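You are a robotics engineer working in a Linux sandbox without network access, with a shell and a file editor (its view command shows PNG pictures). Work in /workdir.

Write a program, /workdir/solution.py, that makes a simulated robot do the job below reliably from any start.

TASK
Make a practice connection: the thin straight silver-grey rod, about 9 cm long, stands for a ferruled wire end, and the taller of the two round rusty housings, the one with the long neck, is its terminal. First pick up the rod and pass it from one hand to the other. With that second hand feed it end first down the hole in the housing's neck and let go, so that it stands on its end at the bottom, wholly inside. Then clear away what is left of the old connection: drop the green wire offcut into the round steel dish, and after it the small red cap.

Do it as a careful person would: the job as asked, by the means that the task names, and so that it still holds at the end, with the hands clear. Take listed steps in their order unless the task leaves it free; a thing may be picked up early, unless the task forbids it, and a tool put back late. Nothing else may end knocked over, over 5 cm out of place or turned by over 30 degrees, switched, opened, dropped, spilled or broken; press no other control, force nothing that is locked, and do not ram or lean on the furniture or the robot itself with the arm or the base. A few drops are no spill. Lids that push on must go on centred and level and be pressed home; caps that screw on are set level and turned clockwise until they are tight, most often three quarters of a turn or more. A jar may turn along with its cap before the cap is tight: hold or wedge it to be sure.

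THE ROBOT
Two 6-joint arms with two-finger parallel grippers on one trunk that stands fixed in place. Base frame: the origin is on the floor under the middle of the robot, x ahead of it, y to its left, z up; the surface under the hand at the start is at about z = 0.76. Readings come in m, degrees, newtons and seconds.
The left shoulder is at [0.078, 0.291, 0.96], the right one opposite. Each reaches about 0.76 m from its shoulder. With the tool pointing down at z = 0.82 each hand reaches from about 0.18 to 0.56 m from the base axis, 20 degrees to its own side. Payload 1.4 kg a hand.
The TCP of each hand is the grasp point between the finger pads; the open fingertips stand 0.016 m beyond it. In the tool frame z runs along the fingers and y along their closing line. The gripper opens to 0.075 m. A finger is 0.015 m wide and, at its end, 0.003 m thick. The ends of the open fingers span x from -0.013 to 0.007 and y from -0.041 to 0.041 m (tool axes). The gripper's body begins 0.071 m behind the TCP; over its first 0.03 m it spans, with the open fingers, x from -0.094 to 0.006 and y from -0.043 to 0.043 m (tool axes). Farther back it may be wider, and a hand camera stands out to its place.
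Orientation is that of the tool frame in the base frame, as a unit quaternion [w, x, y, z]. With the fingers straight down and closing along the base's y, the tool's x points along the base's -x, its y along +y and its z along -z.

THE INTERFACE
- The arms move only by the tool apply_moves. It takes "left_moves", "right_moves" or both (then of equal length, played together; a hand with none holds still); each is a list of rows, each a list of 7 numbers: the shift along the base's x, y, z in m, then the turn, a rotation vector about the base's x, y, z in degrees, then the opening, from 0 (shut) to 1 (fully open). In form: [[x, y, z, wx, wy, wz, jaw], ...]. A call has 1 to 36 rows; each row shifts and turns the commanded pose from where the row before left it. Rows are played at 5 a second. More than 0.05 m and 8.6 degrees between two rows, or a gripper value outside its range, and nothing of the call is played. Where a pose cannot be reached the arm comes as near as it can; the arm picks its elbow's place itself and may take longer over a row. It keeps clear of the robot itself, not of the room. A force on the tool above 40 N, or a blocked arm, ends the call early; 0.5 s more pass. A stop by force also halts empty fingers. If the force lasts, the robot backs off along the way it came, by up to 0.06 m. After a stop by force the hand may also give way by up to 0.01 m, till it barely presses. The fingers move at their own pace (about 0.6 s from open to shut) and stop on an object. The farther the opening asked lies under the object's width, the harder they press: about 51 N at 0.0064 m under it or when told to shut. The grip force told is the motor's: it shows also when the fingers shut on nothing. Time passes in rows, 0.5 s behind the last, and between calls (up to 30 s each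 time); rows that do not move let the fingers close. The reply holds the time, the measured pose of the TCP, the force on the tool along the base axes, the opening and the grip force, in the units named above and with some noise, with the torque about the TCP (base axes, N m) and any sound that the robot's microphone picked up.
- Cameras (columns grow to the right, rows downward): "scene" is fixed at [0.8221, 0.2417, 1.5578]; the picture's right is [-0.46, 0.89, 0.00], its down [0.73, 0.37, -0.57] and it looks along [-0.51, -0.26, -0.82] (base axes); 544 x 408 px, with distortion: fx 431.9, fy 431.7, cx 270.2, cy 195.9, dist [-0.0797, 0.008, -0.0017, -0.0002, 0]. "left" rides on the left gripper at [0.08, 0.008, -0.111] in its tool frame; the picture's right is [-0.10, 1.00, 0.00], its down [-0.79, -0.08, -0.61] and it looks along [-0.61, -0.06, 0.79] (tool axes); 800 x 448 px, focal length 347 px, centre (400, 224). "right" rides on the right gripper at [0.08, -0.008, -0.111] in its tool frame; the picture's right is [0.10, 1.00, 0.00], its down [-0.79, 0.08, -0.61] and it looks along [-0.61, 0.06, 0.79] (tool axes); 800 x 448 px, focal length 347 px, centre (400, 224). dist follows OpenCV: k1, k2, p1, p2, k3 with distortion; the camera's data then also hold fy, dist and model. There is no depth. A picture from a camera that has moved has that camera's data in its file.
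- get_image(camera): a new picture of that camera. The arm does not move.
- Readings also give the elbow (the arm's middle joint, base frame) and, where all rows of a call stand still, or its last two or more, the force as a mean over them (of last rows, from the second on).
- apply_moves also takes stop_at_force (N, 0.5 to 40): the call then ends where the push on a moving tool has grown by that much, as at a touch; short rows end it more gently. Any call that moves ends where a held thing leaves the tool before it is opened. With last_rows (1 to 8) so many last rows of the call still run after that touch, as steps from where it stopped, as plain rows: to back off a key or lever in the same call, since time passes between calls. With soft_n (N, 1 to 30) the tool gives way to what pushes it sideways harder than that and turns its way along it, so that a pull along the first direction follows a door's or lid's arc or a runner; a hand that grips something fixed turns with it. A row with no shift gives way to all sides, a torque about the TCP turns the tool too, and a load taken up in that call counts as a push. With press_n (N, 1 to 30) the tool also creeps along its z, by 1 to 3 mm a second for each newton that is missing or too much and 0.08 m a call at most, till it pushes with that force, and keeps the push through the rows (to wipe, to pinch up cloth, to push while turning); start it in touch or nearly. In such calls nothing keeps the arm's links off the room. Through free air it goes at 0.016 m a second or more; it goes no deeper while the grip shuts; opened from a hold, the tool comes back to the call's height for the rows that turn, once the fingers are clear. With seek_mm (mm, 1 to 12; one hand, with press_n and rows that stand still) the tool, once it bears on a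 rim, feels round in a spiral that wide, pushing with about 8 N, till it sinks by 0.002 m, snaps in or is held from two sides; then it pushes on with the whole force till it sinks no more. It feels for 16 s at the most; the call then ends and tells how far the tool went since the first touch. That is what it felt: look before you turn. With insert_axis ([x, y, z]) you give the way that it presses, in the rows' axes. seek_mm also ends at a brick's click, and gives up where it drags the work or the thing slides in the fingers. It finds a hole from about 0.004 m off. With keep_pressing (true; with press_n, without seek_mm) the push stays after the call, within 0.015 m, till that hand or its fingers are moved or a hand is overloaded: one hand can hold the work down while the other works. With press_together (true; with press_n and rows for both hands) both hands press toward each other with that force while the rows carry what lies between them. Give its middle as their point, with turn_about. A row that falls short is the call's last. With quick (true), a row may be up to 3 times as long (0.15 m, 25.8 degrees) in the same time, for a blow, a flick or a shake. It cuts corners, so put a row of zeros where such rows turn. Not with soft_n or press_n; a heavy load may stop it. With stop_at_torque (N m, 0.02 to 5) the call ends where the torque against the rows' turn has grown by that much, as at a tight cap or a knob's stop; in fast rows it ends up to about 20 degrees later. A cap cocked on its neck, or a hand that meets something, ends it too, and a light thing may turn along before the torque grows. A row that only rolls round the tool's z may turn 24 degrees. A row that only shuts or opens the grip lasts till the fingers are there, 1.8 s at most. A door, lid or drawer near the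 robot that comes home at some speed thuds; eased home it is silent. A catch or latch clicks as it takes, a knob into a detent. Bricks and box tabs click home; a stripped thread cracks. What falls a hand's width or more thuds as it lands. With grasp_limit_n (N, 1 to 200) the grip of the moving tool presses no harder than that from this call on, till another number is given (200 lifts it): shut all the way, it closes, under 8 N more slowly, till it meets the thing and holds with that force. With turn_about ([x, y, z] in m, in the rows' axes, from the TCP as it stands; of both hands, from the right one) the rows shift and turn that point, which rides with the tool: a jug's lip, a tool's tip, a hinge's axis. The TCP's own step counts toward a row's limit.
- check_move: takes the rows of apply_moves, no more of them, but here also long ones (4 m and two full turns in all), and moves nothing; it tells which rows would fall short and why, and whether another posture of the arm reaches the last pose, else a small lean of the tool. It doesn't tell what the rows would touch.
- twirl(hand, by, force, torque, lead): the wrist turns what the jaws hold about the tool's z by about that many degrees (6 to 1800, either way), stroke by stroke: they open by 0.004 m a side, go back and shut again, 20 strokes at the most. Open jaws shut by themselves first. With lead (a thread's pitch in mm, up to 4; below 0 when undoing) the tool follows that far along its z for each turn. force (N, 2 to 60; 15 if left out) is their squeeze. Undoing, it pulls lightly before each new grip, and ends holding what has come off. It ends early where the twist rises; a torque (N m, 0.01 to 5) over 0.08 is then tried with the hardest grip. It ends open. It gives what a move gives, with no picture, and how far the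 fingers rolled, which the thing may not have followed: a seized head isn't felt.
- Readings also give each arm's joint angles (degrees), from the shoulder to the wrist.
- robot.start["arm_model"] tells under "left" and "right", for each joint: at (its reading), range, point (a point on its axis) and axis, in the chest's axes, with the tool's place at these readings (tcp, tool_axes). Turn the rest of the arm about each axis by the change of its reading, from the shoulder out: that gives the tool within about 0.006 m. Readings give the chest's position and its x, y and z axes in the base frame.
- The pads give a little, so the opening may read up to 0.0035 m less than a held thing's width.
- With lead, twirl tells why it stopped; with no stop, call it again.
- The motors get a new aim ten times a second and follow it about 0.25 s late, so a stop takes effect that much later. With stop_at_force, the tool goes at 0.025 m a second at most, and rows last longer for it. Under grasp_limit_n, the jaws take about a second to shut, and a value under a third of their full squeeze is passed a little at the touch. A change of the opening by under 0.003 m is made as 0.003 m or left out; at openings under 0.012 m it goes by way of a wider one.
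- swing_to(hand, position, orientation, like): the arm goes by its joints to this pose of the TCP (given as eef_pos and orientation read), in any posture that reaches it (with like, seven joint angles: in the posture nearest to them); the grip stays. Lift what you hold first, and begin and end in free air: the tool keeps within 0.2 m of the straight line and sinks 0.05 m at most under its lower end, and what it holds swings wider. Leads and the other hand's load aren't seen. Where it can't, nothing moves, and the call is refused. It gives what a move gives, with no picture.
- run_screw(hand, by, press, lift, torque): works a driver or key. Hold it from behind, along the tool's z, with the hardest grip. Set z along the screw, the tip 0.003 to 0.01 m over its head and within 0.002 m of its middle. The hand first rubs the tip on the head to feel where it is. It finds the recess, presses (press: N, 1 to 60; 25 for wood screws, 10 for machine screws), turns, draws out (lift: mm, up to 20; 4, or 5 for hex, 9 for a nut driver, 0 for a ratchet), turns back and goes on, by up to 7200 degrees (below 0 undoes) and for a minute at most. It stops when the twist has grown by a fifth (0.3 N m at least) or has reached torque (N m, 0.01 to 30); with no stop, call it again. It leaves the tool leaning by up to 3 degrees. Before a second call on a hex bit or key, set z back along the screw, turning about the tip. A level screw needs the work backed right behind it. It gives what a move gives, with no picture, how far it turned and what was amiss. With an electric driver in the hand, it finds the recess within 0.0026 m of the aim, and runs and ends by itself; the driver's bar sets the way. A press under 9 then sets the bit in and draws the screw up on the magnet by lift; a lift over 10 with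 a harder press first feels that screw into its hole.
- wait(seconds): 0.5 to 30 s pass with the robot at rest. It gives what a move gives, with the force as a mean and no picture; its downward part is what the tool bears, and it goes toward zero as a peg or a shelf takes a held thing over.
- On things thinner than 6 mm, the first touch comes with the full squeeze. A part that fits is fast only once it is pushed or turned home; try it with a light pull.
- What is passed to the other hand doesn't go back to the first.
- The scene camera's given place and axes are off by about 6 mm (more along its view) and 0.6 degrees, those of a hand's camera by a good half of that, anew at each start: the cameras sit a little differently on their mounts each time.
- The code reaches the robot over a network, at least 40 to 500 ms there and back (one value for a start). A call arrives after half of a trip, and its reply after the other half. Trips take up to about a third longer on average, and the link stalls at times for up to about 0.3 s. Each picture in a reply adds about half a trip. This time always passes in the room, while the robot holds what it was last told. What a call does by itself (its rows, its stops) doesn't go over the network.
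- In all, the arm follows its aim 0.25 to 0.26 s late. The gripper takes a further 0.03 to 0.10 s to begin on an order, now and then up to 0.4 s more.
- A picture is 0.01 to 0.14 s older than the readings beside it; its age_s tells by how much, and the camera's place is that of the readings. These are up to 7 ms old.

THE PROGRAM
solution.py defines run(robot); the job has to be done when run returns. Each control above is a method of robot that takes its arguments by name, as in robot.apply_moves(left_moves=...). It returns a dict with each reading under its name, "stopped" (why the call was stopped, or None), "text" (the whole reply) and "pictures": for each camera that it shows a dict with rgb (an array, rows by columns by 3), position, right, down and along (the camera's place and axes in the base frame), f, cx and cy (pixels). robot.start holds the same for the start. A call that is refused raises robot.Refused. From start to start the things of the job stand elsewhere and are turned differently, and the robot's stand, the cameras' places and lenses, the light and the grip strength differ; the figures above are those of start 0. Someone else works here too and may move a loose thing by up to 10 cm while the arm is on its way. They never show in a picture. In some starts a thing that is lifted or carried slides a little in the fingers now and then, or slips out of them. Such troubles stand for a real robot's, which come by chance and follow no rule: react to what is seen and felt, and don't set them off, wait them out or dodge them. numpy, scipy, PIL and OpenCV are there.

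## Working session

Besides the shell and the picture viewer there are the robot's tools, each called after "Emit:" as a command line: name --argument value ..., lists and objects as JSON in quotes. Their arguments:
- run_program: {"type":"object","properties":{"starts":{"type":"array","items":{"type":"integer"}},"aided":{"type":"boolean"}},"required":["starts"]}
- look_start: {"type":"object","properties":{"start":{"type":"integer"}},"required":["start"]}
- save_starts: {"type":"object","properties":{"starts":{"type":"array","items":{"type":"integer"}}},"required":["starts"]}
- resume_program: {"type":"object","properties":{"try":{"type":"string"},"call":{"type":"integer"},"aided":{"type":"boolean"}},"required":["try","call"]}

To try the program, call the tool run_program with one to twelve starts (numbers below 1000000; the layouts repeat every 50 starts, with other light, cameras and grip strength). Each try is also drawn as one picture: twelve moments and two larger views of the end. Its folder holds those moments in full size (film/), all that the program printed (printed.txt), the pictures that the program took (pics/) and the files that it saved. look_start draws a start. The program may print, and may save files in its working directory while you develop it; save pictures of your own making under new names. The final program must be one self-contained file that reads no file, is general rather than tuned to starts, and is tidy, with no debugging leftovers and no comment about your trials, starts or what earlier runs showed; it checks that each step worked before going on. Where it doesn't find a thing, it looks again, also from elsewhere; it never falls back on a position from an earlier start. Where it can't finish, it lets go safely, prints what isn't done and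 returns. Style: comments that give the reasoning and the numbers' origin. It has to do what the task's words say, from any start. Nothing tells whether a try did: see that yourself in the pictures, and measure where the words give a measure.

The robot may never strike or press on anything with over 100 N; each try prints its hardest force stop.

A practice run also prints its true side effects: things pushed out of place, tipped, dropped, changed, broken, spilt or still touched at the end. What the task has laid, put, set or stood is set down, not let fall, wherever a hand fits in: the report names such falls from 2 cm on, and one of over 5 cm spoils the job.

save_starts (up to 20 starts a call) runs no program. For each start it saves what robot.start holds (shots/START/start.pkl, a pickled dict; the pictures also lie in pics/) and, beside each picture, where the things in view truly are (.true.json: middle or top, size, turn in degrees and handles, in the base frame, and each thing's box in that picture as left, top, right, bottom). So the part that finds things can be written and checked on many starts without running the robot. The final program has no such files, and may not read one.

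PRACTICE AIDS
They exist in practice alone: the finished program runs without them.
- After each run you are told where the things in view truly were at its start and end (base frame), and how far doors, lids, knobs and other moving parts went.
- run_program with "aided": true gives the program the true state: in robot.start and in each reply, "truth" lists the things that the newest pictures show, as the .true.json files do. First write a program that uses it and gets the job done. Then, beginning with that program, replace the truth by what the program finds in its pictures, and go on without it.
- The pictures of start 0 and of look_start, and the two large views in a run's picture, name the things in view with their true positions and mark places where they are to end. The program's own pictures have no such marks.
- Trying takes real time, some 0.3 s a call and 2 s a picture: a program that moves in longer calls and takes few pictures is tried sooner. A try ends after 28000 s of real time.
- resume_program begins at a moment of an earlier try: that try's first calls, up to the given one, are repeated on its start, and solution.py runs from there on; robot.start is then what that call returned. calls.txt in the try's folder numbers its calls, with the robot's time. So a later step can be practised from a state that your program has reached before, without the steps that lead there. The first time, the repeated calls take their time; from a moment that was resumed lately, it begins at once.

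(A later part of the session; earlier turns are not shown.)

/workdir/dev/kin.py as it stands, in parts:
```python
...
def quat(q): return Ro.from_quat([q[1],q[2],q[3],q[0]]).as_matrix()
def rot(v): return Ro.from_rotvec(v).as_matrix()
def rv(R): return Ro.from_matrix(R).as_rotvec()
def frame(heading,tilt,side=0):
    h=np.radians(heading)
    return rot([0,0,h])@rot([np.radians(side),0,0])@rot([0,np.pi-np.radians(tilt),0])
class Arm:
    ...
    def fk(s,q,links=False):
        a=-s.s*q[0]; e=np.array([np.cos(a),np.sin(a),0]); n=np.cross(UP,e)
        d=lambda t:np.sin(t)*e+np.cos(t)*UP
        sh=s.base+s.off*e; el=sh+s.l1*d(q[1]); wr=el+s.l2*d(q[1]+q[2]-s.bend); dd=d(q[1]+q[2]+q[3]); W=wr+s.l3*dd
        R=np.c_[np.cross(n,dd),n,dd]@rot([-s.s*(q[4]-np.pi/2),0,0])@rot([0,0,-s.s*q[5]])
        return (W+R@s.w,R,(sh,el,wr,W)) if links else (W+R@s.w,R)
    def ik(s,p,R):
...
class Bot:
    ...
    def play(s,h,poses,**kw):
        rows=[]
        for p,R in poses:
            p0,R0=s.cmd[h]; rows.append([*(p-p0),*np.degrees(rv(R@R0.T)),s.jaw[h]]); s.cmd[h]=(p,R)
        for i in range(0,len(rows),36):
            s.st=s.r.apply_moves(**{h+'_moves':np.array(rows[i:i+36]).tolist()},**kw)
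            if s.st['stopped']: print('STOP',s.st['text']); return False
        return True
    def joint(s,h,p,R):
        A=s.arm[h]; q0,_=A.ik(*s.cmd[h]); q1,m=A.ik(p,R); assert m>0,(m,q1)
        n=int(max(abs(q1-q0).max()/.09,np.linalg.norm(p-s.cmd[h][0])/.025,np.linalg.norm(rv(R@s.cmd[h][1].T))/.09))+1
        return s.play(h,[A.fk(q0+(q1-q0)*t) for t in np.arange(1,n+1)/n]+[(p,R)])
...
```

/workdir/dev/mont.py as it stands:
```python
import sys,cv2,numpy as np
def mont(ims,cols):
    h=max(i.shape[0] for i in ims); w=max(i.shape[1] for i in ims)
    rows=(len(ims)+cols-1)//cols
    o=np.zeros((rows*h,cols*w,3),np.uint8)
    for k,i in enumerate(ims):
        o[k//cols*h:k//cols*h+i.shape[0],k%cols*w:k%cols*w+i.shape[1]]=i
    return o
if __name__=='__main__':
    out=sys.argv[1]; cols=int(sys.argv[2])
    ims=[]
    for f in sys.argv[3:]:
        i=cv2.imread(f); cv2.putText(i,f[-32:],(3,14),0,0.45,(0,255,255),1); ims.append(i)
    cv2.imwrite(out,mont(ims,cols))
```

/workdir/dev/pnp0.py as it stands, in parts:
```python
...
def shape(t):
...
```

```bash
cd /workdir; cat > dev/fit.py <<'E'
import sys; sys.path.insert(0,'/workdir/dev')
from kin import *
from scipy.optimize import least_squares
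np.set_printoptions(linewidth=200,suppress=True,precision=2)
def grav(A,q):
    # rough lever arms (m) of the load about joints 2..6
    p,R,(sh,el,wr,W)=A.fk(q,True); g=W+R@[0.01,0,.07]; a=-A.s*q[0]; n=np.array([-np.sin(a),np.cos(a),0])
    ms=[(1.2,(sh+el)/2),(1.0,(el+wr)/2),(.7,(wr+W)/2),(.9,g)]
    T=lambda o,ax,k:sum(np.cross(c-o,[0,0,-9.8*m])@ax for m,c in ms[k:])
    d=(W-wr)/A.l3
    return np.array([0,T(sh,n,0),T(el,n,1),T(wr,n,2),T(W,A.s*np.cross(d,n),3),T(W,-A.s*R[:,2],3)])
for d in sys.argv[1:]:
  D=pickle.load(open(d+'/log.pkl','rb')); L=D['log']; C,R,cnt=pickle.load(open(d+'/true.pkl','rb'))
  arm={h:Arm(h,D['start']) for h in('left','right')}
  obs=[]
  for l,c,r,k in zip(L,C,R,cnt):
    h=l['cam']; p=l['pic']
    if h=='scene' or k<60: continue
    Rc=Ro.from_matrix(np.c_[p['right'],p['down'],p['along']]).as_matrix()
    Rm=np.array([[-.0,0,0]]); tp=np.array(l['st'][h+'_eef_pos']); tR=quat(l['st'][h+'_orientation'])
    obs.append([h,p['position'],Rc,tp,tR,c,r,l])
  mount={h:(np.mean([o[4].T@(o[1]-o[3]) for o in obs if o[0]==h],0),Ro.from_matrix([o[4].T@o[2] for o in obs if o[0]==h]).mean().as_matrix()) for h in arm}
  if d==sys.argv[1]: print({h:(m[0].round(5).tolist(),m[1].round(5).tolist()) for h,m in mount.items()})
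  for o in obs:
    h=o[0]; tR=o[2]@mount[h][1].T; tp=o[1]-tR@mount[h][0]; q=arm[h].ik(tp,tR)[0]; qc=arm[h].ik(*o[7]['cmd'][h])[0]
    o+=[q,grav(arm[h],q),q-qc]
  for use in('o','om','omb','ombg'):
    def res(x,out=False):
        r=[]
        for h,_,_,_,_,c,Rr,l,q,g,lag in obs:
            y=x[4:28] if h=='left' else x[28:]
            dq=y[:6]+y[12:18]*np.tanh(-lag/.002)*('b' in use)+y[18:]*g*('g' in use)
            p,Q=arm[h].fk(q+dq); m=y[6:12]*('m' in use)
            cc=p+Q@(mount[h][0]+m[:3]); RR=Q@rot(m[3:])@mount[h][1]
            Z=rot([0,0,x[2]]); o=np.array([.4,0,.76]); c2=o+Z@(c-o)*(1+x[3])+[x[0],x[1],0]
            r.append(np.r_[(cc-c2)*1e3,np.degrees(rv(RR@(Z@Rr).T))*4])
        r=np.array(r)
        if out: return r
        pr=np.r_[[1]*4,np.tile(np.r_[[.04]*6,[.003]*3,[.005]*3,[.005]*6,[.005]*6],2)]
        return np.r_[r.ravel()/.5,x/pr]
    o=least_squares(res,np.zeros(52),loss='soft_l1'); r=res(o.x,True); x=o.x
    print(d,use,'rms mm',r[:,:3].std(0),'deg',r[:,3:].std(0)/4,'gauge',x[:2]*1e3,np.degrees(x[2]).round(2),x[3].round(4))
    if len(use)>=3:
      for y in(x[4:28],x[28:]): print('    off',np.degrees(y[:6]),'mount',y[6:9]*1e3,np.degrees(y[9:12]),'back',np.degrees(y[12:18]),'sag',np.degrees(y[18:]))
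E
python3 dev/fit.py runs/004_start0 runs/004_start11
```

```text
{'left': ([0.08001, 0.0076, -0.11067], [[-0.09569, -0.78712, -0.60934], [0.99541, -0.07584, -0.05835], [-0.00029, -0.61212, 0.79076]]), 'right': ([0.08059, -0.00777, -0.11193], [[0.09956, -0.78646, -0.60956], [0.99503, 0.07895, 0.06065], [0.00043, -0.61257, 0.79041]])}
runs/004_start0 o rms mm [1.14 2.24 0.86] deg [0.3  0.29 0.14] gauge [ 2.7  -1.32] 0.05 -0.0033
runs/004_start0 om rms mm [0.53 0.85 0.69] deg [0.21 0.2  0.14] gauge [ 4.83 -1.5 ] -0.01 0.0107
runs/004_start0 omb rms mm [0.5  0.68 0.65] deg [0.21 0.18 0.08] gauge [ 5.2  -1.65] -0.01 0.0092
    off [-0.32  0.86 -1.16 -2.15 -0.46  1.72] mount [ 2.6   0.26 -6.7 ] [ 0.02  0.01 -0.02] back [-0.19  0.    0.02 -0.1   0.11 -0.03] sag [-0.  0.  0.  0.  0.  0.]
    off [-0.33  0.16 -0.17 -2.65  0.72  0.04] mount [ 4.09  1.47 -6.46] [ 0.47 -0.05 -0.03] back [-0.14 -0.02  0.03  0.05 -0.13 -0.  ] sag [0. 0. 0. 0. 0. 0.]
runs/004_start0 ombg rms mm [0.48 0.47 0.53] deg [0.19 0.07 0.08] gauge [ 3.47 -0.19] 0.25 0.008
    off [-0.33 -0.4  -2.14 -2.57 -0.45  1.98] mount [ 2.31  0.19 -7.45] [-0.01  0.06 -0.03] back [-0.16 -0.05 -0.03 -0.05  0.13 -0.  ] sag [0.   0.09 0.38 0.25 0.11 0.07]
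    off [-0.03  0.06  0.08 -2.49  0.71  0.08] mount [ 4.2   1.52 -5.65] [ 0.49  0.01 -0.03] back [-0.13 -0.01 -0.01  0.05 -0.06 -0.  ] sag [ 0.    0.01 -0.07  0.71  0.52 -0.05]
runs/004_start11 o rms mm [1.76 1.9  0.51] deg [0.25 0.26 0.18] gauge [ 3.34 16.25] -0.65 0.0083
runs/004_start11 om rms mm [0.58 0.9  0.59] deg [0.2  0.19 0.15] gauge [ 3.94 13.74] -0.76 0.0185
runs/004_start11 omb rms mm [0.49 0.6  0.57] deg [0.21 0.18 0.07] gauge [ 3.98 14.68] -0.62 0.0165
    off [-2.16  0.56 -0.32  2.82  1.51 -6.08] mount [ 0.88  2.94 -4.26] [ 0.46  0.14 -0.01] back [-0.18  0.    0.04 -0.05 -0.1  -0.04] sag [-0.  0. -0. -0. -0.  0.]
    off [ 2.01  0.29 -0.41 -2.52 -0.48  2.2 ] mount [ 3.32  0.28 -4.39] [-0.03 -0.09  0.02] back [-0.18  0.    0.04 -0.06 -0.1  -0.01] sag [0. 0. 0. 0. 0. 0.]
runs/004_start11 ombg rms mm [0.37 0.49 0.46] deg [0.2  0.09 0.07] gauge [ 2.98 15.47] -0.47 0.0152
    off [-2.17 -0.35 -1.57  2.69  1.47 -5.92] mount [ 0.63  3.02 -3.96] [ 0.38  0.25 -0.01] back [-0.16 -0.05  0.01 -0.01 -0.06 -0.03] sag [-0.    0.07  0.33  0.55  0.41  0.05]
    off [ 2.19  0.28 -0.61 -2.39 -0.53  2.22] mount [ 3.41  0.18 -3.73] [ 0.06 -0.03  0.02] back [-0.18 -0.    0.01  0.01 -0.05 -0.  ] sag [ 0.    0.    0.02  0.54  0.56 -0.08]
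```

```bash
cd /workdir
cat > /tmp/t.py <<'E'
import sys; sys.path.insert(0,'/workdir/dev')
import json,cv2,numpy as np; from mont import mont
ims=[]
for cam,half,k in(('scene',30,3),('right',60,1.5)):
  n=0
  for s in range(0,40):
    T=[t for t in json.load(open(f'/workdir/shots/{s}/pics/000_{cam}.true.json'))['things'] if t['name']=='welding rod stub' and 'box' in t]
    if not T or s%2: continue
    b=T[0]['box']; im=cv2.imread(f'/workdir/shots/{s}/pics/000_{cam}.png')
    c=cv2.getRectSubPix(im,(2*half,2*half),((b[0]+b[2])//2+.5,(b[1]+b[3])//2+.5)); c=cv2.resize(c,None,fx=k,fy=k,interpolation=cv2.INTER_CUBIC); cv2.putText(c,str(s),(2,12),0,.45,(255,0,0)); ims.append(c); n+=1
    if n==16: break
cv2.imwrite('/workdir/view/a.png',mont(ims,8))
E
python3 /tmp/t.py
```

```text
(no output)
```

View /workdir/view/a.png

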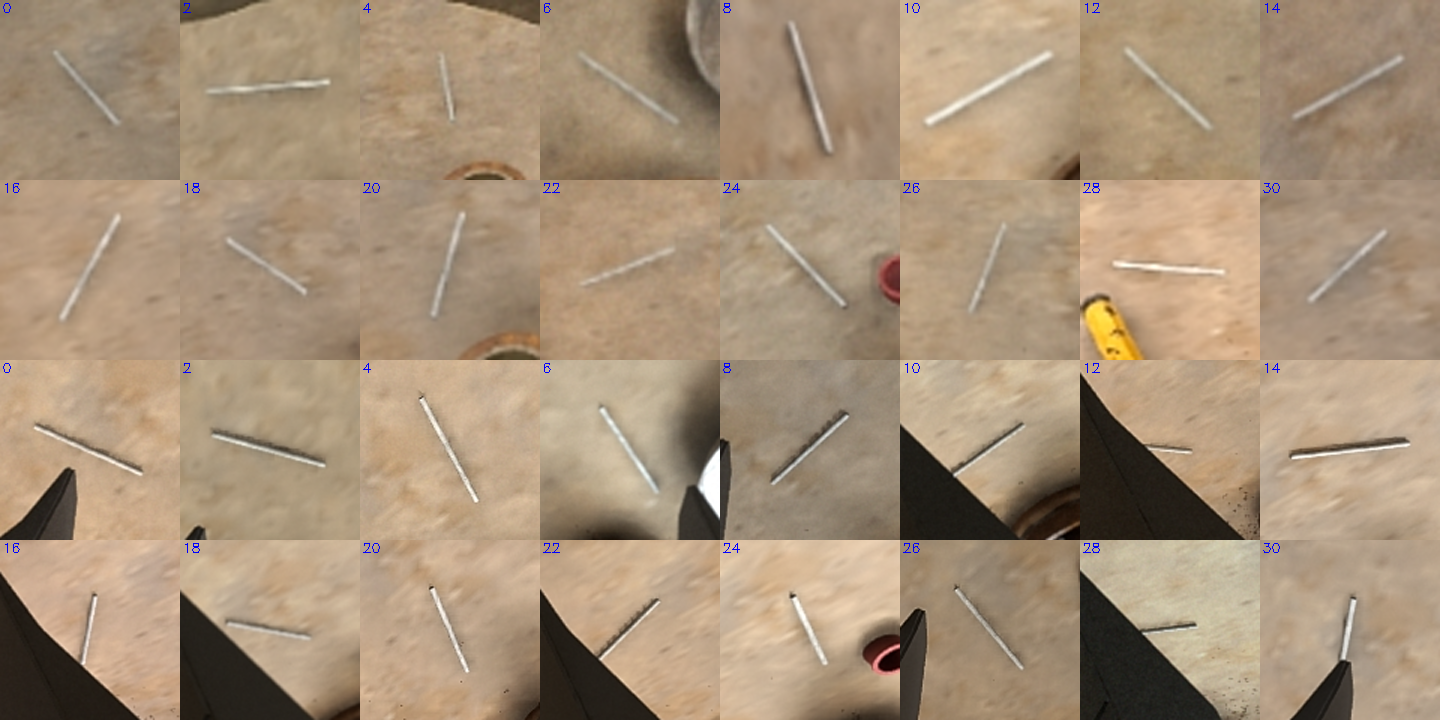

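```bash
cd /workdir; cat > /tmp/t.py <<'E'
import sys; sys.path.insert(0,'/workdir/dev')
from kin import *; from mont import mont; import cv2
np.set_printoptions(linewidth=200,suppress=True,precision=4)
ims=[]
for h in('left','right'):
  M=[]
  for s in range(40):
    d=pickle.load(open(f'/workdir/shots/{s}/start.pkl','rb')); p=d['pictures'][h]; R=quat(d[h+'_orientation']); Rc=np.c_[p['right'],p['down'],p['along']]
    M.append(np.r_[R.T@(p['position']-d[h+'_eef_pos'])*1e3,np.degrees(rv(R.T@Rc)),p['f'],p['cx'],p['cy'],'dist' in p])
    if s<6:
        for y,sg in((-.0375,-1),(.0375,1)):
            P=d[h+'_eef_pos']+R@[.007,y,.016]; q=(P-p['position'])@Rc; uv=q[:2]/q[2]*p['f']+[p['cx'],p['cy']]
            c=cv2.getRectSubPix(p['rgb'][...,::-1].copy(),(50,50),tuple(np.round(uv)+.5)); c=cv2.resize(c,None,fx=4,fy=4,interpolation=cv2.INTER_CUBIC); cv2.circle(c,(100,100),2,(0,255,0)); ims.append(c)
  M=np.array(M); print(h,M.mean(0),M.std(0))
cv2.imwrite('/workdir/view/a.png',mont(ims,6))
E
python3 /tmp/t.py
```

```text
left [  80.4631    7.6252 -110.7368  -28.4774  -31.3603   91.7455  347.2     400.      224.        0.    ] [0.5985 0.643  0.1579 0.0793 0.0777 0.0674 0.     0.     0.     0.    ]
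right [  80.5928   -7.882  -111.9094  -30.5764  -27.7203   81.0813  347.2     400.      224.        0.    ] [0.5729 0.3566 0.4097 0.0717 0.0718 0.0674 0.     0.     0.     0.    ]
```

View /workdir/view/a.png

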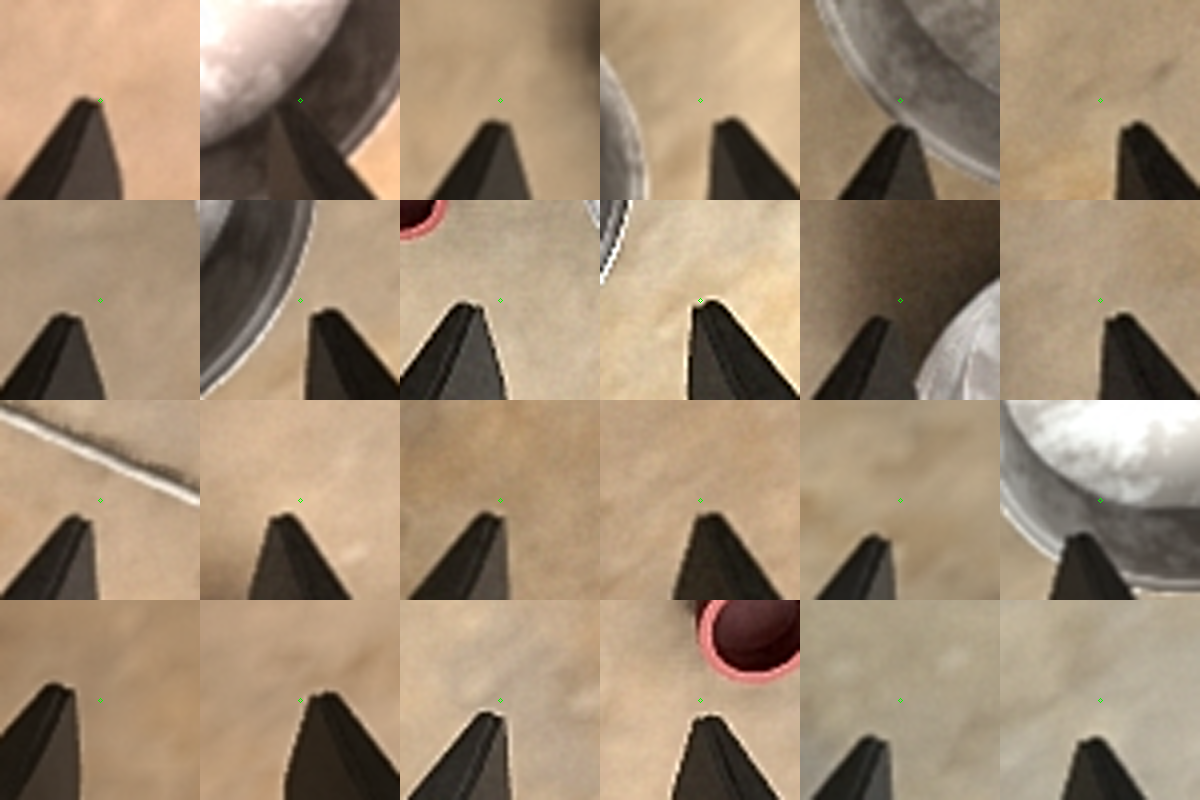

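```bash
cd /workdir; df -h . | tail -1; mkdir -p dev/parts; cat > dev/parts/10_base.py <<'E'
"""Pass a rod from hand to hand, stand it in the tall housing, and clear two scraps away."""
import cv2
import numpy as np
from scipy.optimize import least_squares
from scipy.spatial.transform import Rotation

# Lengths are metres and angles radians, unless a name or comment says otherwise.
DEG = np.pi / 180
UP = np.array([0.0, 0.0, 1.0])
HANDS = ("left", "right")
BENCH_Z = 0.76
# The part of the bench that is mapped: x from, x to, y from, y to.
BENCH = (0.20, 0.80, -0.50, 0.50)
MAX_OPENING = 0.075


class Unfinished(Exception):
    """A step cannot be completed."""


# ---------------------------------------------------------------- geometry

def unit(v):
    return v / np.linalg.norm(v, axis=-1, keepdims=True)


def turn(vector):
    """Rotation matrices for rotation vectors."""
    return Rotation.from_rotvec(vector).as_matrix()


def turn_between(a, b):
    """Rotation vector, in base axes, from the orientation of pose a to that of pose b."""
    return Rotation.from_matrix(b[:3, :3] @ a[:3, :3].T).as_rotvec()


def make_pose(axes, place):
    """4 x 4 poses from axes (as columns) and places; both may come in stacks."""
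    axes, place = np.asarray(axes), np.asarray(place)
    pose = np.zeros(np.broadcast_shapes(axes.shape[:-2], place.shape[:-1]) + (4, 4))
    pose[..., :3, :3], pose[..., :3, 3], pose[..., 3, 3] = axes, place, 1
    return pose


def shifted(pose, shift):
    return make_pose(pose[..., :3, :3], pose[..., :3, 3] + shift)


def to_base(pose, points):
    return np.asarray(points) @ pose[:3, :3].T + pose[:3, 3]


def to_local(pose, points):
    return (np.asarray(points) - pose[:3, 3]) @ pose[:3, :3]


def tool_axes(heading, tilt, side=0.0):
    """Fingers down, then swung forward by tilt and sideways by side, facing the heading.

    The hand's camera trails behind the heading, so a forward tilt lowers it.
    """
    angles = np.stack(np.broadcast_arrays(heading, side, np.pi - tilt), -1)
    return Rotation.from_euler("ZXY", angles).as_matrix()


def grid(*ranges):
    """Every combination of the values given, as one flat array for each."""
    return [a.ravel() for a in np.meshgrid(*ranges, indexing="ij")]


# ---------------------------------------------------------------- kinematics

class Arm:
    """A yaw joint, three pitch joints and a two-joint wrist, sized from the arm model."""

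    def __init__(self, name, start):
        model = start["arm_model"][name]
        points = np.array(model["point"]) + start["chest position"]
        # The model lists seven joints; its third is a dummy that never moves.
        q = np.delete(model["at"], 2) * DEG
        self.limits = np.delete(model["range"], 2, axis=0) * DEG
        self.side = 1 if name == "left" else -1
        self.base = np.append(points[0, :2], points[1, 2])
        self.offset = np.linalg.norm(points[1] - self.base)
        axis = np.array(model["axis"][5])
        wrist = points[5] + axis * (axis @ (points[6] - points[5]))
        fore = points[4] - points[3]
        self.links = np.linalg.norm([points[3] - points[1], fore, wrist - points[4]], axis=1)
        self.crook = q[1] + q[2] - np.arctan2(np.linalg.norm(fore[:2]), fore[2])
        tcp = np.add(model["tcp"], start["chest position"])
        self.wrist_to_tcp = np.array(model["tool_axes"]) @ (tcp - wrist)

    def chain(self, q):
        """The tool's pose at joint angles q, and a point on and the axis of each joint."""
        azimuth = -self.side * q[0]
        out = np.array([np.cos(azimuth), np.sin(azimuth), 0])
        across = np.array([-out[1], out[0], 0])
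        pitches = np.cumsum(q[1:4]) - [0, self.crook, 0]
        ways = np.outer(np.sin(pitches), out) + np.outer(np.cos(pitches), UP)
        shoulder = self.base + self.offset * out
        elbow, forearm_end, wrist = shoulder + np.cumsum(ways * self.links[:, None], axis=0)
        link = np.column_stack([np.cross(across, ways[2]), across, ways[2]])
        axes = link @ turn([self.side * (np.pi / 2 - q[4]), 0, 0]) @ turn([0, 0, -self.side * q[5]])
        points = np.array([self.base, shoulder, elbow, forearm_end, wrist, wrist])
        spins = np.array([-self.side * UP, across, across, across,
                          -self.side * link[:, 0], -self.side * axes[:, 2]])
        return make_pose(axes, wrist + axes @ self.wrist_to_tcp), points, spins

    def solve(self, pose):
        """Elbow-up joint angles for poses, and their margin to the nearest limit.

        A straight elbow counts as a limit. The margin is negative out of reach.
        """
        def dot(a, b):
            return np.sum(a * b, axis=-1)

        x, z = pose[..., :3, 0], pose[..., :3, 2]
        wrist = pose[..., :3, 3] - pose[..., :3, :3] @ self.wrist_to_tcp - self.base
        out = unit(wrist * [1, 1, 0])
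        across = np.cross(UP, out)
        sine = np.clip(-dot(z, across), -0.9999, 0.9999)[..., None]
        cosine = np.sqrt(1 - sine ** 2)
        way = (z + across * sine) / cosine
        pitch = np.arctan2(dot(way, out), way[..., 2]) % (2 * np.pi)
        roll = np.arctan2(dot(x, across * cosine + way * sine), dot(x, np.cross(across, way)))
        upper, fore, last = self.links
        end = wrist - last * way - self.offset * out
        reach = (dot(end, end) - upper ** 2 - fore ** 2) / (2 * upper * fore)
        bend = np.arccos(np.clip(reach, -1, 1))
        q1 = (np.arctan2(dot(end, out), end[..., 2])
              - np.arctan2(fore * np.sin(bend), upper + fore * np.cos(bend)))
        q2 = bend + self.crook
        q = np.stack([-self.side * np.arctan2(out[..., 1], out[..., 0]), q1, q2, pitch - q1 - q2,
                      np.pi / 2 - self.side * np.arcsin(sine[..., 0]), -self.side * roll], -1)
        margin = np.minimum(q - self.limits[:, 0], self.limits[:, 1] - q).min(-1)
        # The first 16 degrees of bend give only 5 mm of reach, so they count for little.
        return q, np.minimum(margin, np.where(reach < 1, bend - 16 * DEG, -reach))

    def weight_torques(self, q):
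        """Roughly what gravity puts on each joint (N m), for a light arm's masses."""
        tool, points, spins = self.chain(q)
        centres = np.vstack([(points[1:4] + points[2:5]) / 2, to_base(tool, [-0.034, 0, -0.096])])
        weights = -9.8 * np.outer([1.2, 1.0, 0.7, 0.9], UP)
        return np.array([np.cross(centres[first:] - point, weights[first:]).sum(0) @ spin
                         for first, point, spin in zip((0, 0, 1, 2, 3, 3), points, spins)])


class Reading:
    """What the motors of one arm tell, and what bends it away from that."""

    def __init__(self, arm, q, tool, commanded):
        self.arm, self.q, self.tool = arm, q, tool
        self.as_read = np.linalg.inv(arm.chain(q)[0]) @ tool
        torques = arm.weight_torques(q)
        # Play is taken up on the side of the weight. The yaw joint bears none: it
        # rests on the side that it was last pushed to, which its lag gives away.
        push = torques / 0.1
        push[0] = (arm.solve(commanded)[0][0] - q[0]) / 0.002
        self.causes = np.hstack([np.eye(6), np.diag(torques), np.diag(np.tanh(push))])
E
cat > dev/parts/20_survey.py <<'E'


# ---------------------------------------------------------------- pictures

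def blur(image, sigma):
    return cv2.GaussianBlur(image, (0, 0), sigma)


def blur_within(image, mask, sigma):
    return blur(image * mask, sigma) / (blur(mask, sigma) + 1e-6)


class Patch:
    """A level rectangle in the room, sampled in rows along x and columns along y."""

    def __init__(self, box, z, step):
        self.step, self.corner = step, np.array([box[0], box[2], z])
        x, y = np.meshgrid(np.arange(box[0], box[1], step), np.arange(box[2], box[3], step),
                           indexing="ij")
        self.points = np.stack([x, y, np.full_like(x, z)], -1).astype(np.float32)

    def place(self, cells):
        cells = np.asarray(cells, float)
        return self.corner + self.step * np.concatenate([cells, 0 * cells[..., :1]], -1)


class View:
    """One picture with its lens and the best estimate of where it was taken."""

    def __init__(self, camera, picture, reading=None):
        self.camera, self.reading = camera, reading
        self.rgb = np.asarray(picture["rgb"])
        self.focal = np.array([picture["f"], picture.get("fy", picture["f"])], np.float32)
        # Array indices count from the middle of the first pixel.
        self.centre = np.array([picture["cx"], picture["cy"]], np.float32) - 0.5
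        self.radial = [float(k) for k in picture.get("dist", (0, 0))[:2]]
        axes = np.column_stack([picture["right"], picture["down"], picture["along"]])
        self.given = make_pose(Rotation.from_matrix(axes).as_matrix(), picture["position"])
        self.pose = self.given
        self.tool = None
        self.bench_colour = None

    def project(self, points):
        """Pixels of points; what is behind the camera lands far outside the picture."""
        points = np.asarray(points)
        local = to_local(self.pose.astype(points.dtype), points)
        xy = local[..., :2] / np.maximum(local[..., 2:], 1e-4)
        r2 = np.minimum(np.sum(xy ** 2, -1, keepdims=True), 2)
        return xy * (1 + self.radial[0] * r2 + self.radial[1] * r2 ** 2) * self.focal + self.centre

    def rays(self, pixels):
        bent = (np.asarray(pixels, float) - self.centre) / self.focal
        xy = bent
        for _ in range(5):
            r2 = np.sum(xy ** 2, -1, keepdims=True)
            xy = bent / (1 + self.radial[0] * r2 + self.radial[1] * r2 ** 2)
        return unit(np.concatenate([xy, np.ones_like(r2)], -1) @ self.pose[:3, :3].T)

    def on_level(self, pixels, z):
        rays, eye = self.rays(pixels), self.pose[:3, 3]
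        return eye + rays * ((z - eye[2]) / np.minimum(rays[..., 2:], -1e-6))

    def sample(self, image, points):
        """The values of an image of this view at a 2-D array of points; 0 outside it."""
        pixels = np.clip(self.project(points), -9, 9999).astype(np.float32)
        return cv2.remap(image, pixels, None, cv2.INTER_LINEAR)

    def coarseness(self, points):
        """The length on a level surface that one pixel covers, along the line of sight."""
        sight = points - self.pose[:3, 3].astype(np.float32)
        return np.sum(sight ** 2, -1) / np.maximum(-sight[..., 2], 1e-4) / self.focal[0]

    def colours(self, sigma=0.0):
        """Log brightness, redness (r over g) and blueness (b over g), less the bench's own.

        Measured against the bench, they do not depend on exposure or colour cast.
        """
        rgb = self.rgb.astype(np.float32)
        r, g, b = cv2.split(np.log((blur(rgb, sigma) if sigma else rgb) + 4))
        values = cv2.merge([(r + g + b) / 3, r - g, b - g])
        return values if self.bench_colour is None else values - self.bench_colour

    def learn_bench_colour(self):
        """The bench is the one large light and warm surface in the middle of the room."""
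        points = Patch(BENCH, BENCH_Z, 0.005).points[20:]
        values = self.sample(self.colours(1.0), points).reshape(-1, 3)
        warm = values[(values[:, 0] > 4.2) & (values[:, 1] - values[:, 2] > 0.12)]
        if len(warm) < 50:
            warm = values[values[:, 0] > 0] if np.any(values[:, 0] > 0) else np.array([[5, .15, -.2]])
        self.bench_colour = np.median(warm, axis=0).astype(np.float32)

    def bare_bench(self):
        """1 where the picture has the bench's colours, in light or soft shade."""
        light, red, blue = cv2.split(self.colours(1.2))
        bare = (light > -0.55) & (abs(red) < 0.16) & (blue > -0.35) & (blue - red < 0.24)
        bare &= self.rgb.min(-1) < 235
        return cv2.erode(bare.astype(np.uint8), np.ones((7, 7)), borderValue=0).astype(np.float32)


# ---------------------------------------------------------------- self-calibration

class Survey:
    """Finds where the cameras and fingers truly are, from the mottling of the bench.

    The readings are off by degrees, but mostly through constant joint offsets, sag and
    play. Spots of the bench that are matched between pictures must meet in its plane;
    a bundle adjustment picks the arm errors, camera mounts and a small slack for each
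    picture that make them do so.
    """

    # Expected value and spread of each arm's errors, by joint: offset, sag per N m, play.
    ARM_MEAN = DEG * np.array([0, 0, 0, 0, 0, 0, 0, .05, .15, .4, .4, 0, -.16, 0, 0, 0, 0, 0])
    ARM_SPREAD = DEG * np.array([1.5, 1, 1, 3, 2, 3, .01, .1, .2, .3, .3, .3, .05, .01, .01, .2, .2, .2])
    SLACK = DEG * np.array([0.1, 0.08, 0.08, 0.2, 0.2, 0.15])
    # A mount's turn and shift in camera axes; the interface gives these sizes.
    HAND_MOUNT = np.array([0.006, 0.006, 0.006, 0.002, 0.002, 0.004])
    SCENE_MOUNT = np.array([0.01, 0.01, 0.01, 0.005, 0.005, 0.009])
    # Where these sit among the unknowns; six slacks for each picture follow them.
    ARM = {"left": slice(0, 18), "right": slice(18, 36)}
    MOUNT = {"left": slice(36, 42), "right": slice(42, 48), "scene": slice(48, 54)}

    def __init__(self):
        self.views = []
        self.mean = np.concatenate([self.ARM_MEAN, self.ARM_MEAN, np.zeros(18)])
        self.spread = np.concatenate([self.ARM_SPREAD, self.ARM_SPREAD,
                                      self.HAND_MOUNT, self.HAND_MOUNT, self.SCENE_MOUNT])
        self.x = self.mean.copy()
        self.matches = []       # (view, other view, rays in the one, rays in the other)
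        self.fingertips = {}    # hand: (a view of it, points in the tool, their pixels)
        self.latest = {}        # hand: its last view
        self.cells = Patch(BENCH, BENCH_Z, 0.01).points

    def add(self, view):
        view.learn_bench_colour()
        view.slack = slice(len(self.x), len(self.x) + 6)
        view.index = len(self.views)
        self.views.append(view)
        self.x, self.mean = np.append(self.x, np.zeros(6)), np.append(self.mean, np.zeros(6))
        self.spread = np.append(self.spread, self.SLACK)
        self.latest[view.camera] = view
        self._place(view)
        view.bare = view.bare_bench().astype(np.uint8)

    def calibrate(self):
        """Register all pictures so far, from a wide search to a narrow one."""
        for step, radius, scale in ((0.002, 24, 0.006), (0.002, 7, 0.0015), (0.001, 5, 0.0005)):
            patch = Patch(BENCH, BENCH_Z, step)
            maps = {view: self._texture(view, patch) for view in self.views}
            self.matches = []
            for view in self.views:
                for other in self._partners(view, self.views[:view.index], 6):
                    self._match(view, other, patch, maps[view], maps[other], radius)
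            self._adjust(scale, 10)

    def register(self, view):
        """Place a new picture; after calibration it is known to a few millimetres already."""
        self.add(view)
        seen = self.cells[self._cover(view) > 0]
        if len(seen) < 30:
            return
        low, high = seen.min(0) - 0.01, seen.max(0) + 0.01
        patch = Patch((low[0], high[0], low[1], high[1]), BENCH_Z, 0.001)
        own = self._texture(view, patch)
        for other in self._partners(view, self.views[:-1], 4):
            self._match(view, other, patch, own, self._texture(other, patch), 9)
        self._adjust(0.0005, 5)

    def true_tool(self, hand, reading):
        """Where the tool truly is at a reading; the last picture's slack fades with distance."""
        errors = reading.causes @ self.x[self.ARM[hand]]
        last = self.latest.get(hand)
        if last is not None:
            errors += self.x[last.slack] * np.exp(-np.sum((reading.q - last.reading.q) ** 2) / 0.5)
        return reading.arm.chain(reading.q + errors)[0] @ reading.as_read

    def _place(self, view):
        """Set the view's pose; return its twist (turn, shift) for a change of each unknown."""
        mount = self.x[self.MOUNT[view.camera]]
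        mount = make_pose(turn(mount[:3]), mount[3:])
        slope = np.zeros((6, len(self.x)))
        view.pose = view.given @ mount
        if view.reading is not None:
            reading, arm = view.reading, self.ARM[view.camera]
            errors = reading.causes @ self.x[arm] + self.x[view.slack]
            tool, points, spins = reading.arm.chain(reading.q + errors)
            view.tool = tool @ reading.as_read
            view.pose = view.tool @ np.linalg.inv(reading.tool) @ view.pose
            slope[:, view.slack] = np.hstack([spins, np.cross(spins, view.pose[:3, 3] - points)]).T
            slope[:, arm] = slope[:, view.slack] @ reading.causes
        slope[:, self.MOUNT[view.camera]] = np.kron(np.eye(2), view.pose[:3, :3])
        return slope

    def _cover(self, view, points=None):
        """1 where the view shows bare bench finely enough to make out the mottling."""
        points = self.cells if points is None else points
        limit = 0.004 if view.reading is None else 0.003
        return (view.sample(view.bare, points) * (view.coarseness(points) < limit)).astype(np.float32)

    def _partners(self, view, others, count):
        """Pictures that share much bench with this one and were taken from elsewhere."""
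        own = self._cover(view)

        def worth(other):
            apart = np.linalg.norm(other.pose[:3, 3] - view.pose[:3, 3])
            return np.sum(own * self._cover(other)) * min(1.0, 0.2 + apart / 0.15)

        return sorted(others, key=worth, reverse=True)[:count]

    def _texture(self, view, patch):
        """The bench from above, band-passed to its mottling of about 5 to 30 mm."""
        mask = self._cover(view, patch.points)
        light = view.sample(view.colours(0.7)[..., 0], patch.points)
        fine, broad = (blur_within(light, mask, size / patch.step) for size in (0.0015, 0.007))
        return (fine - broad) * mask, mask

    def _match(self, view, other, patch, own, theirs, radius):
        """Correlate 44 mm squares of two textures, up to radius cells apart."""
        half = round(0.022 / patch.step)
        size = (2 * half + 1,) * 2
        usable = (cv2.blur(own[1], size) > 0.85) & (cv2.blur(theirs[1], size) > 0.75)
        padded = np.pad(theirs[0], radius)
        pairs = []
        for i, j in zip(*grid(*(np.arange(half, n - half, half) for n in usable.shape))):
            if not usable[i, j]:
                continue
            window = padded[i - half:i + half + 2 * radius + 1, j - half:j + half + 2 * radius + 1]
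            square = own[0][i - half:i + half + 1, j - half:j + half + 1]
            score = cv2.matchTemplate(window, square, cv2.TM_CCOEFF_NORMED)
            peak = peak_of(score)
            if peak is not None and score.max() > 0.55:
                pairs.append([(i, j), peak + (i - radius, j - radius)])
        if len(pairs) >= 4:
            spots = patch.place(pairs)
            self.matches.append((view, other, to_local(view.pose, spots[:, 0]),
                                 to_local(other.pose, spots[:, 1])))

    @staticmethod
    def _hit(view, rays):
        """Where camera rays meet the bench, and how that moves with the camera's twist."""
        rays = rays @ view.pose[:3, :3].T
        sight = rays * (BENCH_Z - view.pose[2, 3]) / rays[:, 2:]
        slide = np.tile(np.eye(3)[:2], (len(rays), 1, 1))
        slide[:, :, 2] = -rays[:, :2] / rays[:, 2:]
        return (view.pose[:3, 3] + sight)[:, :2], np.concatenate(
            [np.cross(sight[:, None], slide), slide], -1)

    def _adjust(self, scale, rounds):
        """Gauss-Newton with weights that narrow down to scale, so false matches drop out."""
        for remaining in reversed(range(rounds)):
            slopes = np.vstack([self._place(view) for view in self.views])
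            hessian, gradient = np.zeros((len(slopes),) * 2), np.zeros(len(slopes))
            width = scale * (1 + 7 * (remaining / rounds) ** 2)
            for view, other, rays, other_rays in self.matches:
                (spots, slope), (others, other_slope) = self._hit(view, rays), self._hit(other, other_rays)
                miss = spots - others
                # Neighbouring squares overlap and share errors, so each counts a fifth.
                weight = 0.2 / (scale * (1 + np.sum(miss ** 2, -1) / width ** 2)) ** 2
                slope = np.concatenate([slope, -other_slope], -1).reshape(-1, 12)
                weighted = slope.T * np.repeat(weight, 2)
                rows = np.concatenate([6 * v.index + np.arange(6) for v in (view, other)])
                hessian[np.ix_(rows, rows)] += weighted @ slope
                gradient[rows] += weighted @ miss.ravel()
            hessian = slopes.T @ hessian @ slopes + np.diag(self.spread ** -2.0)
            gradient = slopes.T @ gradient + (self.x - self.mean) / self.spread ** 2
            for hand, (view, points, pixels) in self.fingertips.items():
                local = to_local(view.pose, to_base(view.tool, points))
                slide = np.tile(np.eye(3)[:2], (len(local), 1, 1))
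                slide[:, :, 2] = -local[:, :2] / local[:, 2:]
                # Scaled so that half a pixel is one standard error.
                slide *= 2 * view.focal[0] / local[:, 2, None, None]
                slope = -np.concatenate([np.cross(local[:, None], slide), slide], -1).reshape(-1, 6)
                miss = 2 * (view.project(to_base(view.tool, points)) - pixels).ravel()
                hessian[self.MOUNT[hand], self.MOUNT[hand]] += slope.T @ slope
                gradient[self.MOUNT[hand]] += slope.T @ miss
            self.x = self.x - np.linalg.solve(hessian, gradient)
        for view in self.views:
            self._place(view)


def peak_of(score):
    """The highest cell to a fraction of a cell, or None where it lies on the border."""
    i, j = np.unravel_index(score.argmax(), score.shape)
    if not (0 < i < score.shape[0] - 1 and 0 < j < score.shape[1] - 1):
        return None
    return np.array([index + 0.5 * (a - c) / min(a - 2 * b + c, -1e-9) for index, (a, b, c)
                     in ((i, score[i - 1:i + 2, j]), (j, score[i, j - 1:j + 2]))])
E
cat > dev/lib.py <<'E'
import glob,sys,pickle,os
src=''.join(open(f).read() for f in sorted(glob.glob('/workdir/dev/parts/*.py')))
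open('/tmp/whole.py','w').write(src)
exec(compile(src,'/tmp/whole.py','exec'))
np.set_printoptions(linewidth=200,suppress=True,precision=3)
def quat(q): return Rotation.from_quat([q[1],q[2],q[3],q[0]]).as_matrix()
from mont import mont
E
cat > /tmp/t.py <<'E'
import sys; sys.path.insert(0,'/workdir/dev')
from lib import *
import time
for d in('004_start0','004_start11'):
    D=pickle.load(open(f'/workdir/runs/{d}/log.pkl','rb')); arms={h:Arm(h,D['start']) for h in HANDS}
    S=Survey(); V=[]
    for l in D['log']:
        h=l['cam']; st=l['st']
        r=None if h=='scene' else Reading(arms[h],np.delete(st[h+'_joint angles'],2)*DEG,make_pose(quat(st[h+'_orientation']),st[h+'_eef_pos']),make_pose(l['cmd'][h][1],l['cmd'][h][0]))
        V.append((l['tag'],View(h,l['pic'],r)))
    A=[v for t,v in V if t=='a']; first=[v for t,v in V[:3]]+A[:4]+A[14:18]
    t=time.time()
    for v in first: S.add(v)
    S.calibrate(); print('calib',time.time()-t)
    def show():
        for h in HANDS: print(h,(S.x[S.ARM[h]]/DEG).round(2),S.x[S.MOUNT[h]][:3]/DEG,S.x[S.MOUNT[h]][3:]*1e3)
    show()
    for v in A:
        if v in first: continue
        S.latest={}; pre=S.true_tool(v.camera,v.reading); t=time.time(); S.register(v)
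        print(v.camera[0],((v.tool-pre)[:3,3]*1e3).round(1),(turn_between(pre,v.tool)/DEG).round(2),(S.x[v.slack]/DEG).round(2),sum(len(m[2]) for m in S.matches if m[0] is v),round(time.time()-t,1))
    show()
E
python3 /tmp/t.py
```

```text
/dev/vda        252G  1.8G   80G   3% /
calib 6.116897821426392
left [-0.1  -0.55 -0.62 -2.79 -0.51  2.22  0.    0.08  0.17  0.42  0.36 -0.   -0.14 -0.   -0.    0.02 -0.13 -0.01] [ 0.074  0.019 -0.012] [-0.158  2.82  -6.754]
right [ 0.04 -0.18 -1.08 -2.02  0.8   0.26  0.    0.06  0.12  0.51  0.44 -0.   -0.12 -0.   -0.    0.06  0.13 -0.  ] [-0.17  -0.207 -0.315] [ 2.005 -1.185 -6.326]
l [ 1.  -0.  -0.2] [ 0.43  0.06 -0.14] [ 0.    0.06  0.02  0.    0.13 -0.1 ] 404 0.4
l [0.6 0.  0.4] [ 0.03 -0.19 -0.08] [-0.   -0.04 -0.04 -0.04  0.03 -0.05] 344 0.5
l [ 0.1 -0.8  0.3] [-0.19 -0.07 -0.12] [ 0.02 -0.02 -0.01 -0.07 -0.11 -0.05] 444 0.5
l [ 0.   0.6 -0.1] [ 0.08 -0.08 -0.05] [-0.05 -0.    0.   -0.01  0.08 -0.12] 534 0.5
l [ 0.5  1.1 -0.3] [0.18 0.05 0.1 ] [-0.08  0.04  0.03  0.04  0.07  0.01] 353 0.5
l [0.3 0.  0.7] [-0.02 -0.13 -0.07] [-0.01 -0.08 -0.06  0.04 -0.01 -0.06] 481 0.5
l [ 0.1 -0.3 -0.2] [-0.18  0.01  0.07] [-0.05 -0.01  0.01 -0.06 -0.12  0.03] 417 0.5
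l [ 0.5 -0.7 -0. ] [-0.26 -0.2   0.08] [ 0.02  0.01 -0.01 -0.2  -0.2   0.07] 484 0.7
l [1.2 0.9 0.2] [ 0.22 -0.28 -0.  ] [-0.06  0.   -0.02 -0.08  0.24 -0.17] 510 0.5
l [-0.5  0.5  1.1] [ 0.11 -0.01 -0.  ] [-0.   -0.13 -0.07  0.2   0.1  -0.03] 379 0.6
r [ 0.1 -0.  -0.5] [-0.06 -0.09 -0.04] [-0.    0.02  0.02 -0.01  0.07  0.07] 373 0.5
r [0.8 0.8 0.6] [ 0.1  -0.28  0.18] [ 0.04 -0.04 -0.02 -0.05 -0.03 -0.06] 433 0.5
r [ 0.4 -1.4 -0.2] [-0.42 -0.03 -0.09] [-0.05  0.09  0.06  0.15  0.15  0.02] 364 0.4
r [ 0.2 -1.1 -0.4] [-0.32 -0.01 -0.02] [-0.03  0.08  0.06  0.09  0.13 -0.03] 328 0.4
r [0.7 0.6 0.8] [ 0.09 -0.27  0.06] [ 0.05 -0.05 -0.05 -0.1   0.01 -0.01] 303 0.4
r [ 0.3 -0.   0.1] [ 0.03 -0.15  0.11] [-0.02 -0.04 -0.04  0.02 -0.01 -0.09] 408 0.5
r [-0.1  0.4 -0.6] [ 0.21 -0.02 -0.1 ] [-0.    0.01  0.01 -0.07 -0.16  0.08] 530 0.6
r [ 0.6  0.1 -0.1] [-0.03 -0.18 -0.05] [ 0.01 -0.   -0.01 -0.11  0.09  0.06] 650 0.7
r [-0.2 -0.4  0.6] [-0.05 -0.05  0.07] [-0.02 -0.05 -0.02  0.09  0.06 -0.08] 530 0.7
r [-0.9 -0.3 -0.1] [-0.27  0.05  0.05] [0.07 0.02 0.02 0.16 0.11 0.03] 380 0.5
left [-0.31 -0.18 -1.3  -2.48 -0.5   2.02  0.    0.04  0.22  0.38  0.38  0.02 -0.12 -0.   -0.    0.04 -0.1   0.1 ] [ 0.088  0.043 -0.004] [ 0.01   2.285 -6.328]
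right [-0.    0.08 -1.12 -2.19  0.82  0.13  0.    0.03  0.12  0.45  0.35  0.01 -0.11  0.   -0.    0.08  0.05  0.03] [-0.018 -0.235 -0.345] [ 2.003 -0.224 -6.517]
calib 5.929654836654663
left [-1.63  0.8  -0.95  3.    1.37 -6.08  0.    0.01  0.02  0.43  0.38 -0.   -0.17  0.   -0.    0.07 -0.05 -0.  ] [ 0.132 -0.246 -0.364] [ 3.396  1.424 -3.577]
right [ 1.71 -0.3  -0.98 -1.82 -0.49  2.26  0.    0.03  0.1   0.46  0.43 -0.   -0.15 -0.   -0.    0.    0.11 -0.  ] [-0.264 -0.004 -0.053] [ 1.184 -2.569 -3.956]
l [-0.8  1.9 -2.3] [ 0.2  -0.01  0.15] [-0.05  0.02  0.04  0.    0.13 -0.02] 399 0.4
l [0.4 0.  0.6] [-0.   -0.23 -0.04] [ 0.01 -0.04 -0.02 -0.08 -0.01 -0.02] 303 0.5
l [ 0.1 -0.3 -0.4] [-0.11 -0.03 -0.01] [ 0.    0.02  0.02 -0.08 -0.04  0.  ] 354 0.5
l [-0.  -0.1 -0.3] [ 0.05  0.06 -0.02] [ 0.05  0.08  0.03 -0.05  0.01  0.03] 554 0.5
l [-0.2  0.8 -0.2] [0.09 0.13 0.02] [-0.03  0.01 -0.01  0.09 -0.03 -0.03] 316 0.5
l [-0.5  0.   0. ] [0.14 0.05 0.03] [0.07 0.01 0.02 0.   0.1  0.07] 466 0.5
l [-0.1 -0.1 -0.2] [-0.04 -0.01  0.02] [-0.    0.    0.01 -0.02 -0.03  0.02] 539 0.6
l [-0.1  0.2  0.5] [ 0.01 -0.14  0.06] [ 0.01 -0.03  0.01 -0.07  0.04  0.05] 644 0.6
l [ 0.2  0.3 -0. ] [ 0.11 -0.13 -0.08] [ 0.03 -0.03 -0.   -0.01  0.12 -0.08] 465 0.5
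l [ 0.1 -0.1  0.4] [ 0.09 -0.11 -0.01] [ 0.04 -0.05 -0.06 -0.01  0.08  0.02] 452 0.7
r [ 0.9 -0.3 -0.2] [-0.11 -0.06 -0.06] [-0.07  0.08  0.01 -0.04  0.07  0.02] 391 0.5
r [ 1.  -0.2  0.6] [-0.11 -0.29  0.13] [ 0.02 -0.07 -0.03 -0.    0.05 -0.08] 391 0.5
r [ 0.7 -0.3 -0.1] [-0.46  0.03  0.13] [-0.02  0.13  0.05  0.11  0.09 -0.07] 247 0.4
r [ 0.5 -1.  -0.2] [-0.34  0.03  0.01] [-0.06  0.1   0.05  0.08  0.09 -0.07] 189 0.4
r [1.4 0.6 0.3] [ 0.18 -0.37 -0.04] [-0.01 -0.04 -0.06 -0.21  0.02  0.03] 279 0.5
r [ 0.3 -0.2 -0.5] [ 0.31 -0.33  0.11] [-0.05 -0.08  0.01 -0.03 -0.15 -0.06] 397 0.6
r [ 0.1  0.2 -0.3] [ 0.19 -0.11 -0.19] [-0.05  0.   -0.01 -0.08 -0.1   0.12] 580 0.6
r [ 0.8 -0.1  0. ] [-0.08 -0.26 -0.07] [-0.   -0.02 -0.04 -0.11  0.16  0.07] 658 0.7
r [-0.1 -0.   0.5] [-0.07 -0.14  0.06] [ 0.05 -0.06 -0.05  0.03  0.09 -0.01] 556 0.7
r [-0.7  0.  -1.2] [-0.41 -0.08 -0.06] [0.09 0.1  0.03 0.02 0.25 0.15] 371 0.5
left [-1.92  0.21 -1.24  2.76  1.42 -5.91  0.    0.03  0.2   0.39  0.44 -0.01 -0.19  0.   -0.    0.05  0.04 -0.05] [ 0.203 -0.265 -0.335] [ 3.039  1.484 -3.5  ]
right [ 2.07 -0.05 -0.79 -2.14 -0.35  2.19  0.    0.04  0.04  0.45  0.3  -0.01 -0.16 -0.   -0.    0.07  0.03 -0.06] [-0.069  0.052  0.038] [ 0.585 -1.041 -4.82 ]
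```

```bash
cd /workdir; cat > dev/parts/30_find.py <<'E'


# ---------------------------------------------------------------- finding things

# The middle of a fingertip's end as its own camera sees it, for an open hand (tool axes).
FINGERTIPS = np.array([[0.007, -0.039, 0.016], [0.007, 0.039, 0.016]])


def find_fingertips(views):
    """Pixels of both tips in pictures of one open hand, or None.

    The fingers keep their place in the picture and stay dark, while everything behind
    them is light in one picture or another.
    """
    light = np.max([cv2.cvtColor(view.rgb, cv2.COLOR_RGB2GRAY) for view in views], axis=0)
    tips, zoom, half = [], 4, 24
    for u, v in np.round(views[0].project(to_base(views[0].tool, FINGERTIPS))).astype(int):
        window = cv2.resize(light[v - half:v + half, u - half:u + half], None, fx=zoom, fy=zoom,
                            interpolation=cv2.INTER_CUBIC)
        dark, behind = np.percentile(window, [3, 60])
        _, labels, stats, _ = cv2.connectedComponentsWithStats(
            (window < (dark + behind) / 2).astype(np.uint8))
        if behind < dark + 40 or len(stats) < 2:
            return None
        rows, columns = np.nonzero(labels == 1 + stats[1:, cv2.CC_STAT_AREA].argmax())
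        end = rows < rows.min() + 3 * zoom
        if rows.min() == 0 or np.ptp(columns[end]) > 12 * zoom:
            return None
        tips.append((np.array([columns[end].mean(), rows.min()]) + 0.5) / zoom - 0.5 + (u - half, v - half))
    return np.array(tips)
E
cat > /tmp/t.py <<'E'
import sys; sys.path.insert(0,'/workdir/dev')
from lib import *
for h in HANDS:
  M=[]
  for s in range(40):
    d=pickle.load(open(f'/workdir/shots/{s}/start.pkl','rb')); v=View(h,d['pictures'][h]); v.tool=make_pose(quat(d[h+'_orientation']),d[h+'_eef_pos'])
    t=find_fingertips([v])
    if t is None: continue
    pr=v.project(to_base(v.tool,FINGERTIPS)); k=np.linalg.norm(pr[0]-pr[1])/np.linalg.norm(t[0]-t[1])
    z=to_local(v.pose,to_base(v.tool,FINGERTIPS)).mean(0)[2]*k
    P=to_local(v.tool,to_base(v.pose,np.append((t.mean(0)-v.centre)/v.focal,1)*z))
    a=np.arctan2(*(t[1]-t[0])[::-1])-np.arctan2(*(pr[1]-pr[0])[::-1])
    M.append(np.r_[s,P*1e3,z*1e3,a/DEG,(t-pr).mean(0)])
    if s in(0,11): print(M[-1])
  M=np.array(M); print(h,len(M),np.median(M,0),M.mean(0),M.std(0)); print(np.sort(M[:,4]).round(0))
E
python3 /tmp/t.py
```

```text
[ 11.      6.536  -1.868  17.767 147.639   0.083  -5.739  -0.685]
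left 28 [ 20.5     6.554   0.932  13.916 144.09   -0.013   0.668   3.277] [ 20.893   6.943   0.577  14.069 143.909  -0.161  -0.051   2.479] [10.801  2.88   2.085  3.391  3.726  0.704  4.811  6.142]
[137. 137. 138. 139. 140. 140. 141. 142. 142. 142. 143. 143. 144. 144. 144. 145. 145. 145. 146. 146. 147. 147. 147. 148. 148. 149. 149. 152.]
[  0.      2.996  -1.953  18.668 151.007   0.096  -3.928   4.63 ]
[ 11.      3.703  -0.741  16.361 148.591   0.007  -1.062   6.247]
right 36 [ 20.5     6.08   -1.416  13.198 144.788   0.002  -1.384   4.284] [ 20.028   6.461  -1.321  13.723 144.873  -0.196  -1.724   3.766] [11.469  3.146  1.772  5.051  5.376  1.267  4.376  5.803]
[136. 138. 138. 138. 138. 139. 139. 140. 141. 141. 141. 141. 142. 142. 143. 144. 144. 144. 146. 147. 147. 147. 147. 147. 148. 148. 148. 149. 149. 149. 150. 150. 151. 151. 151. 163.]
```

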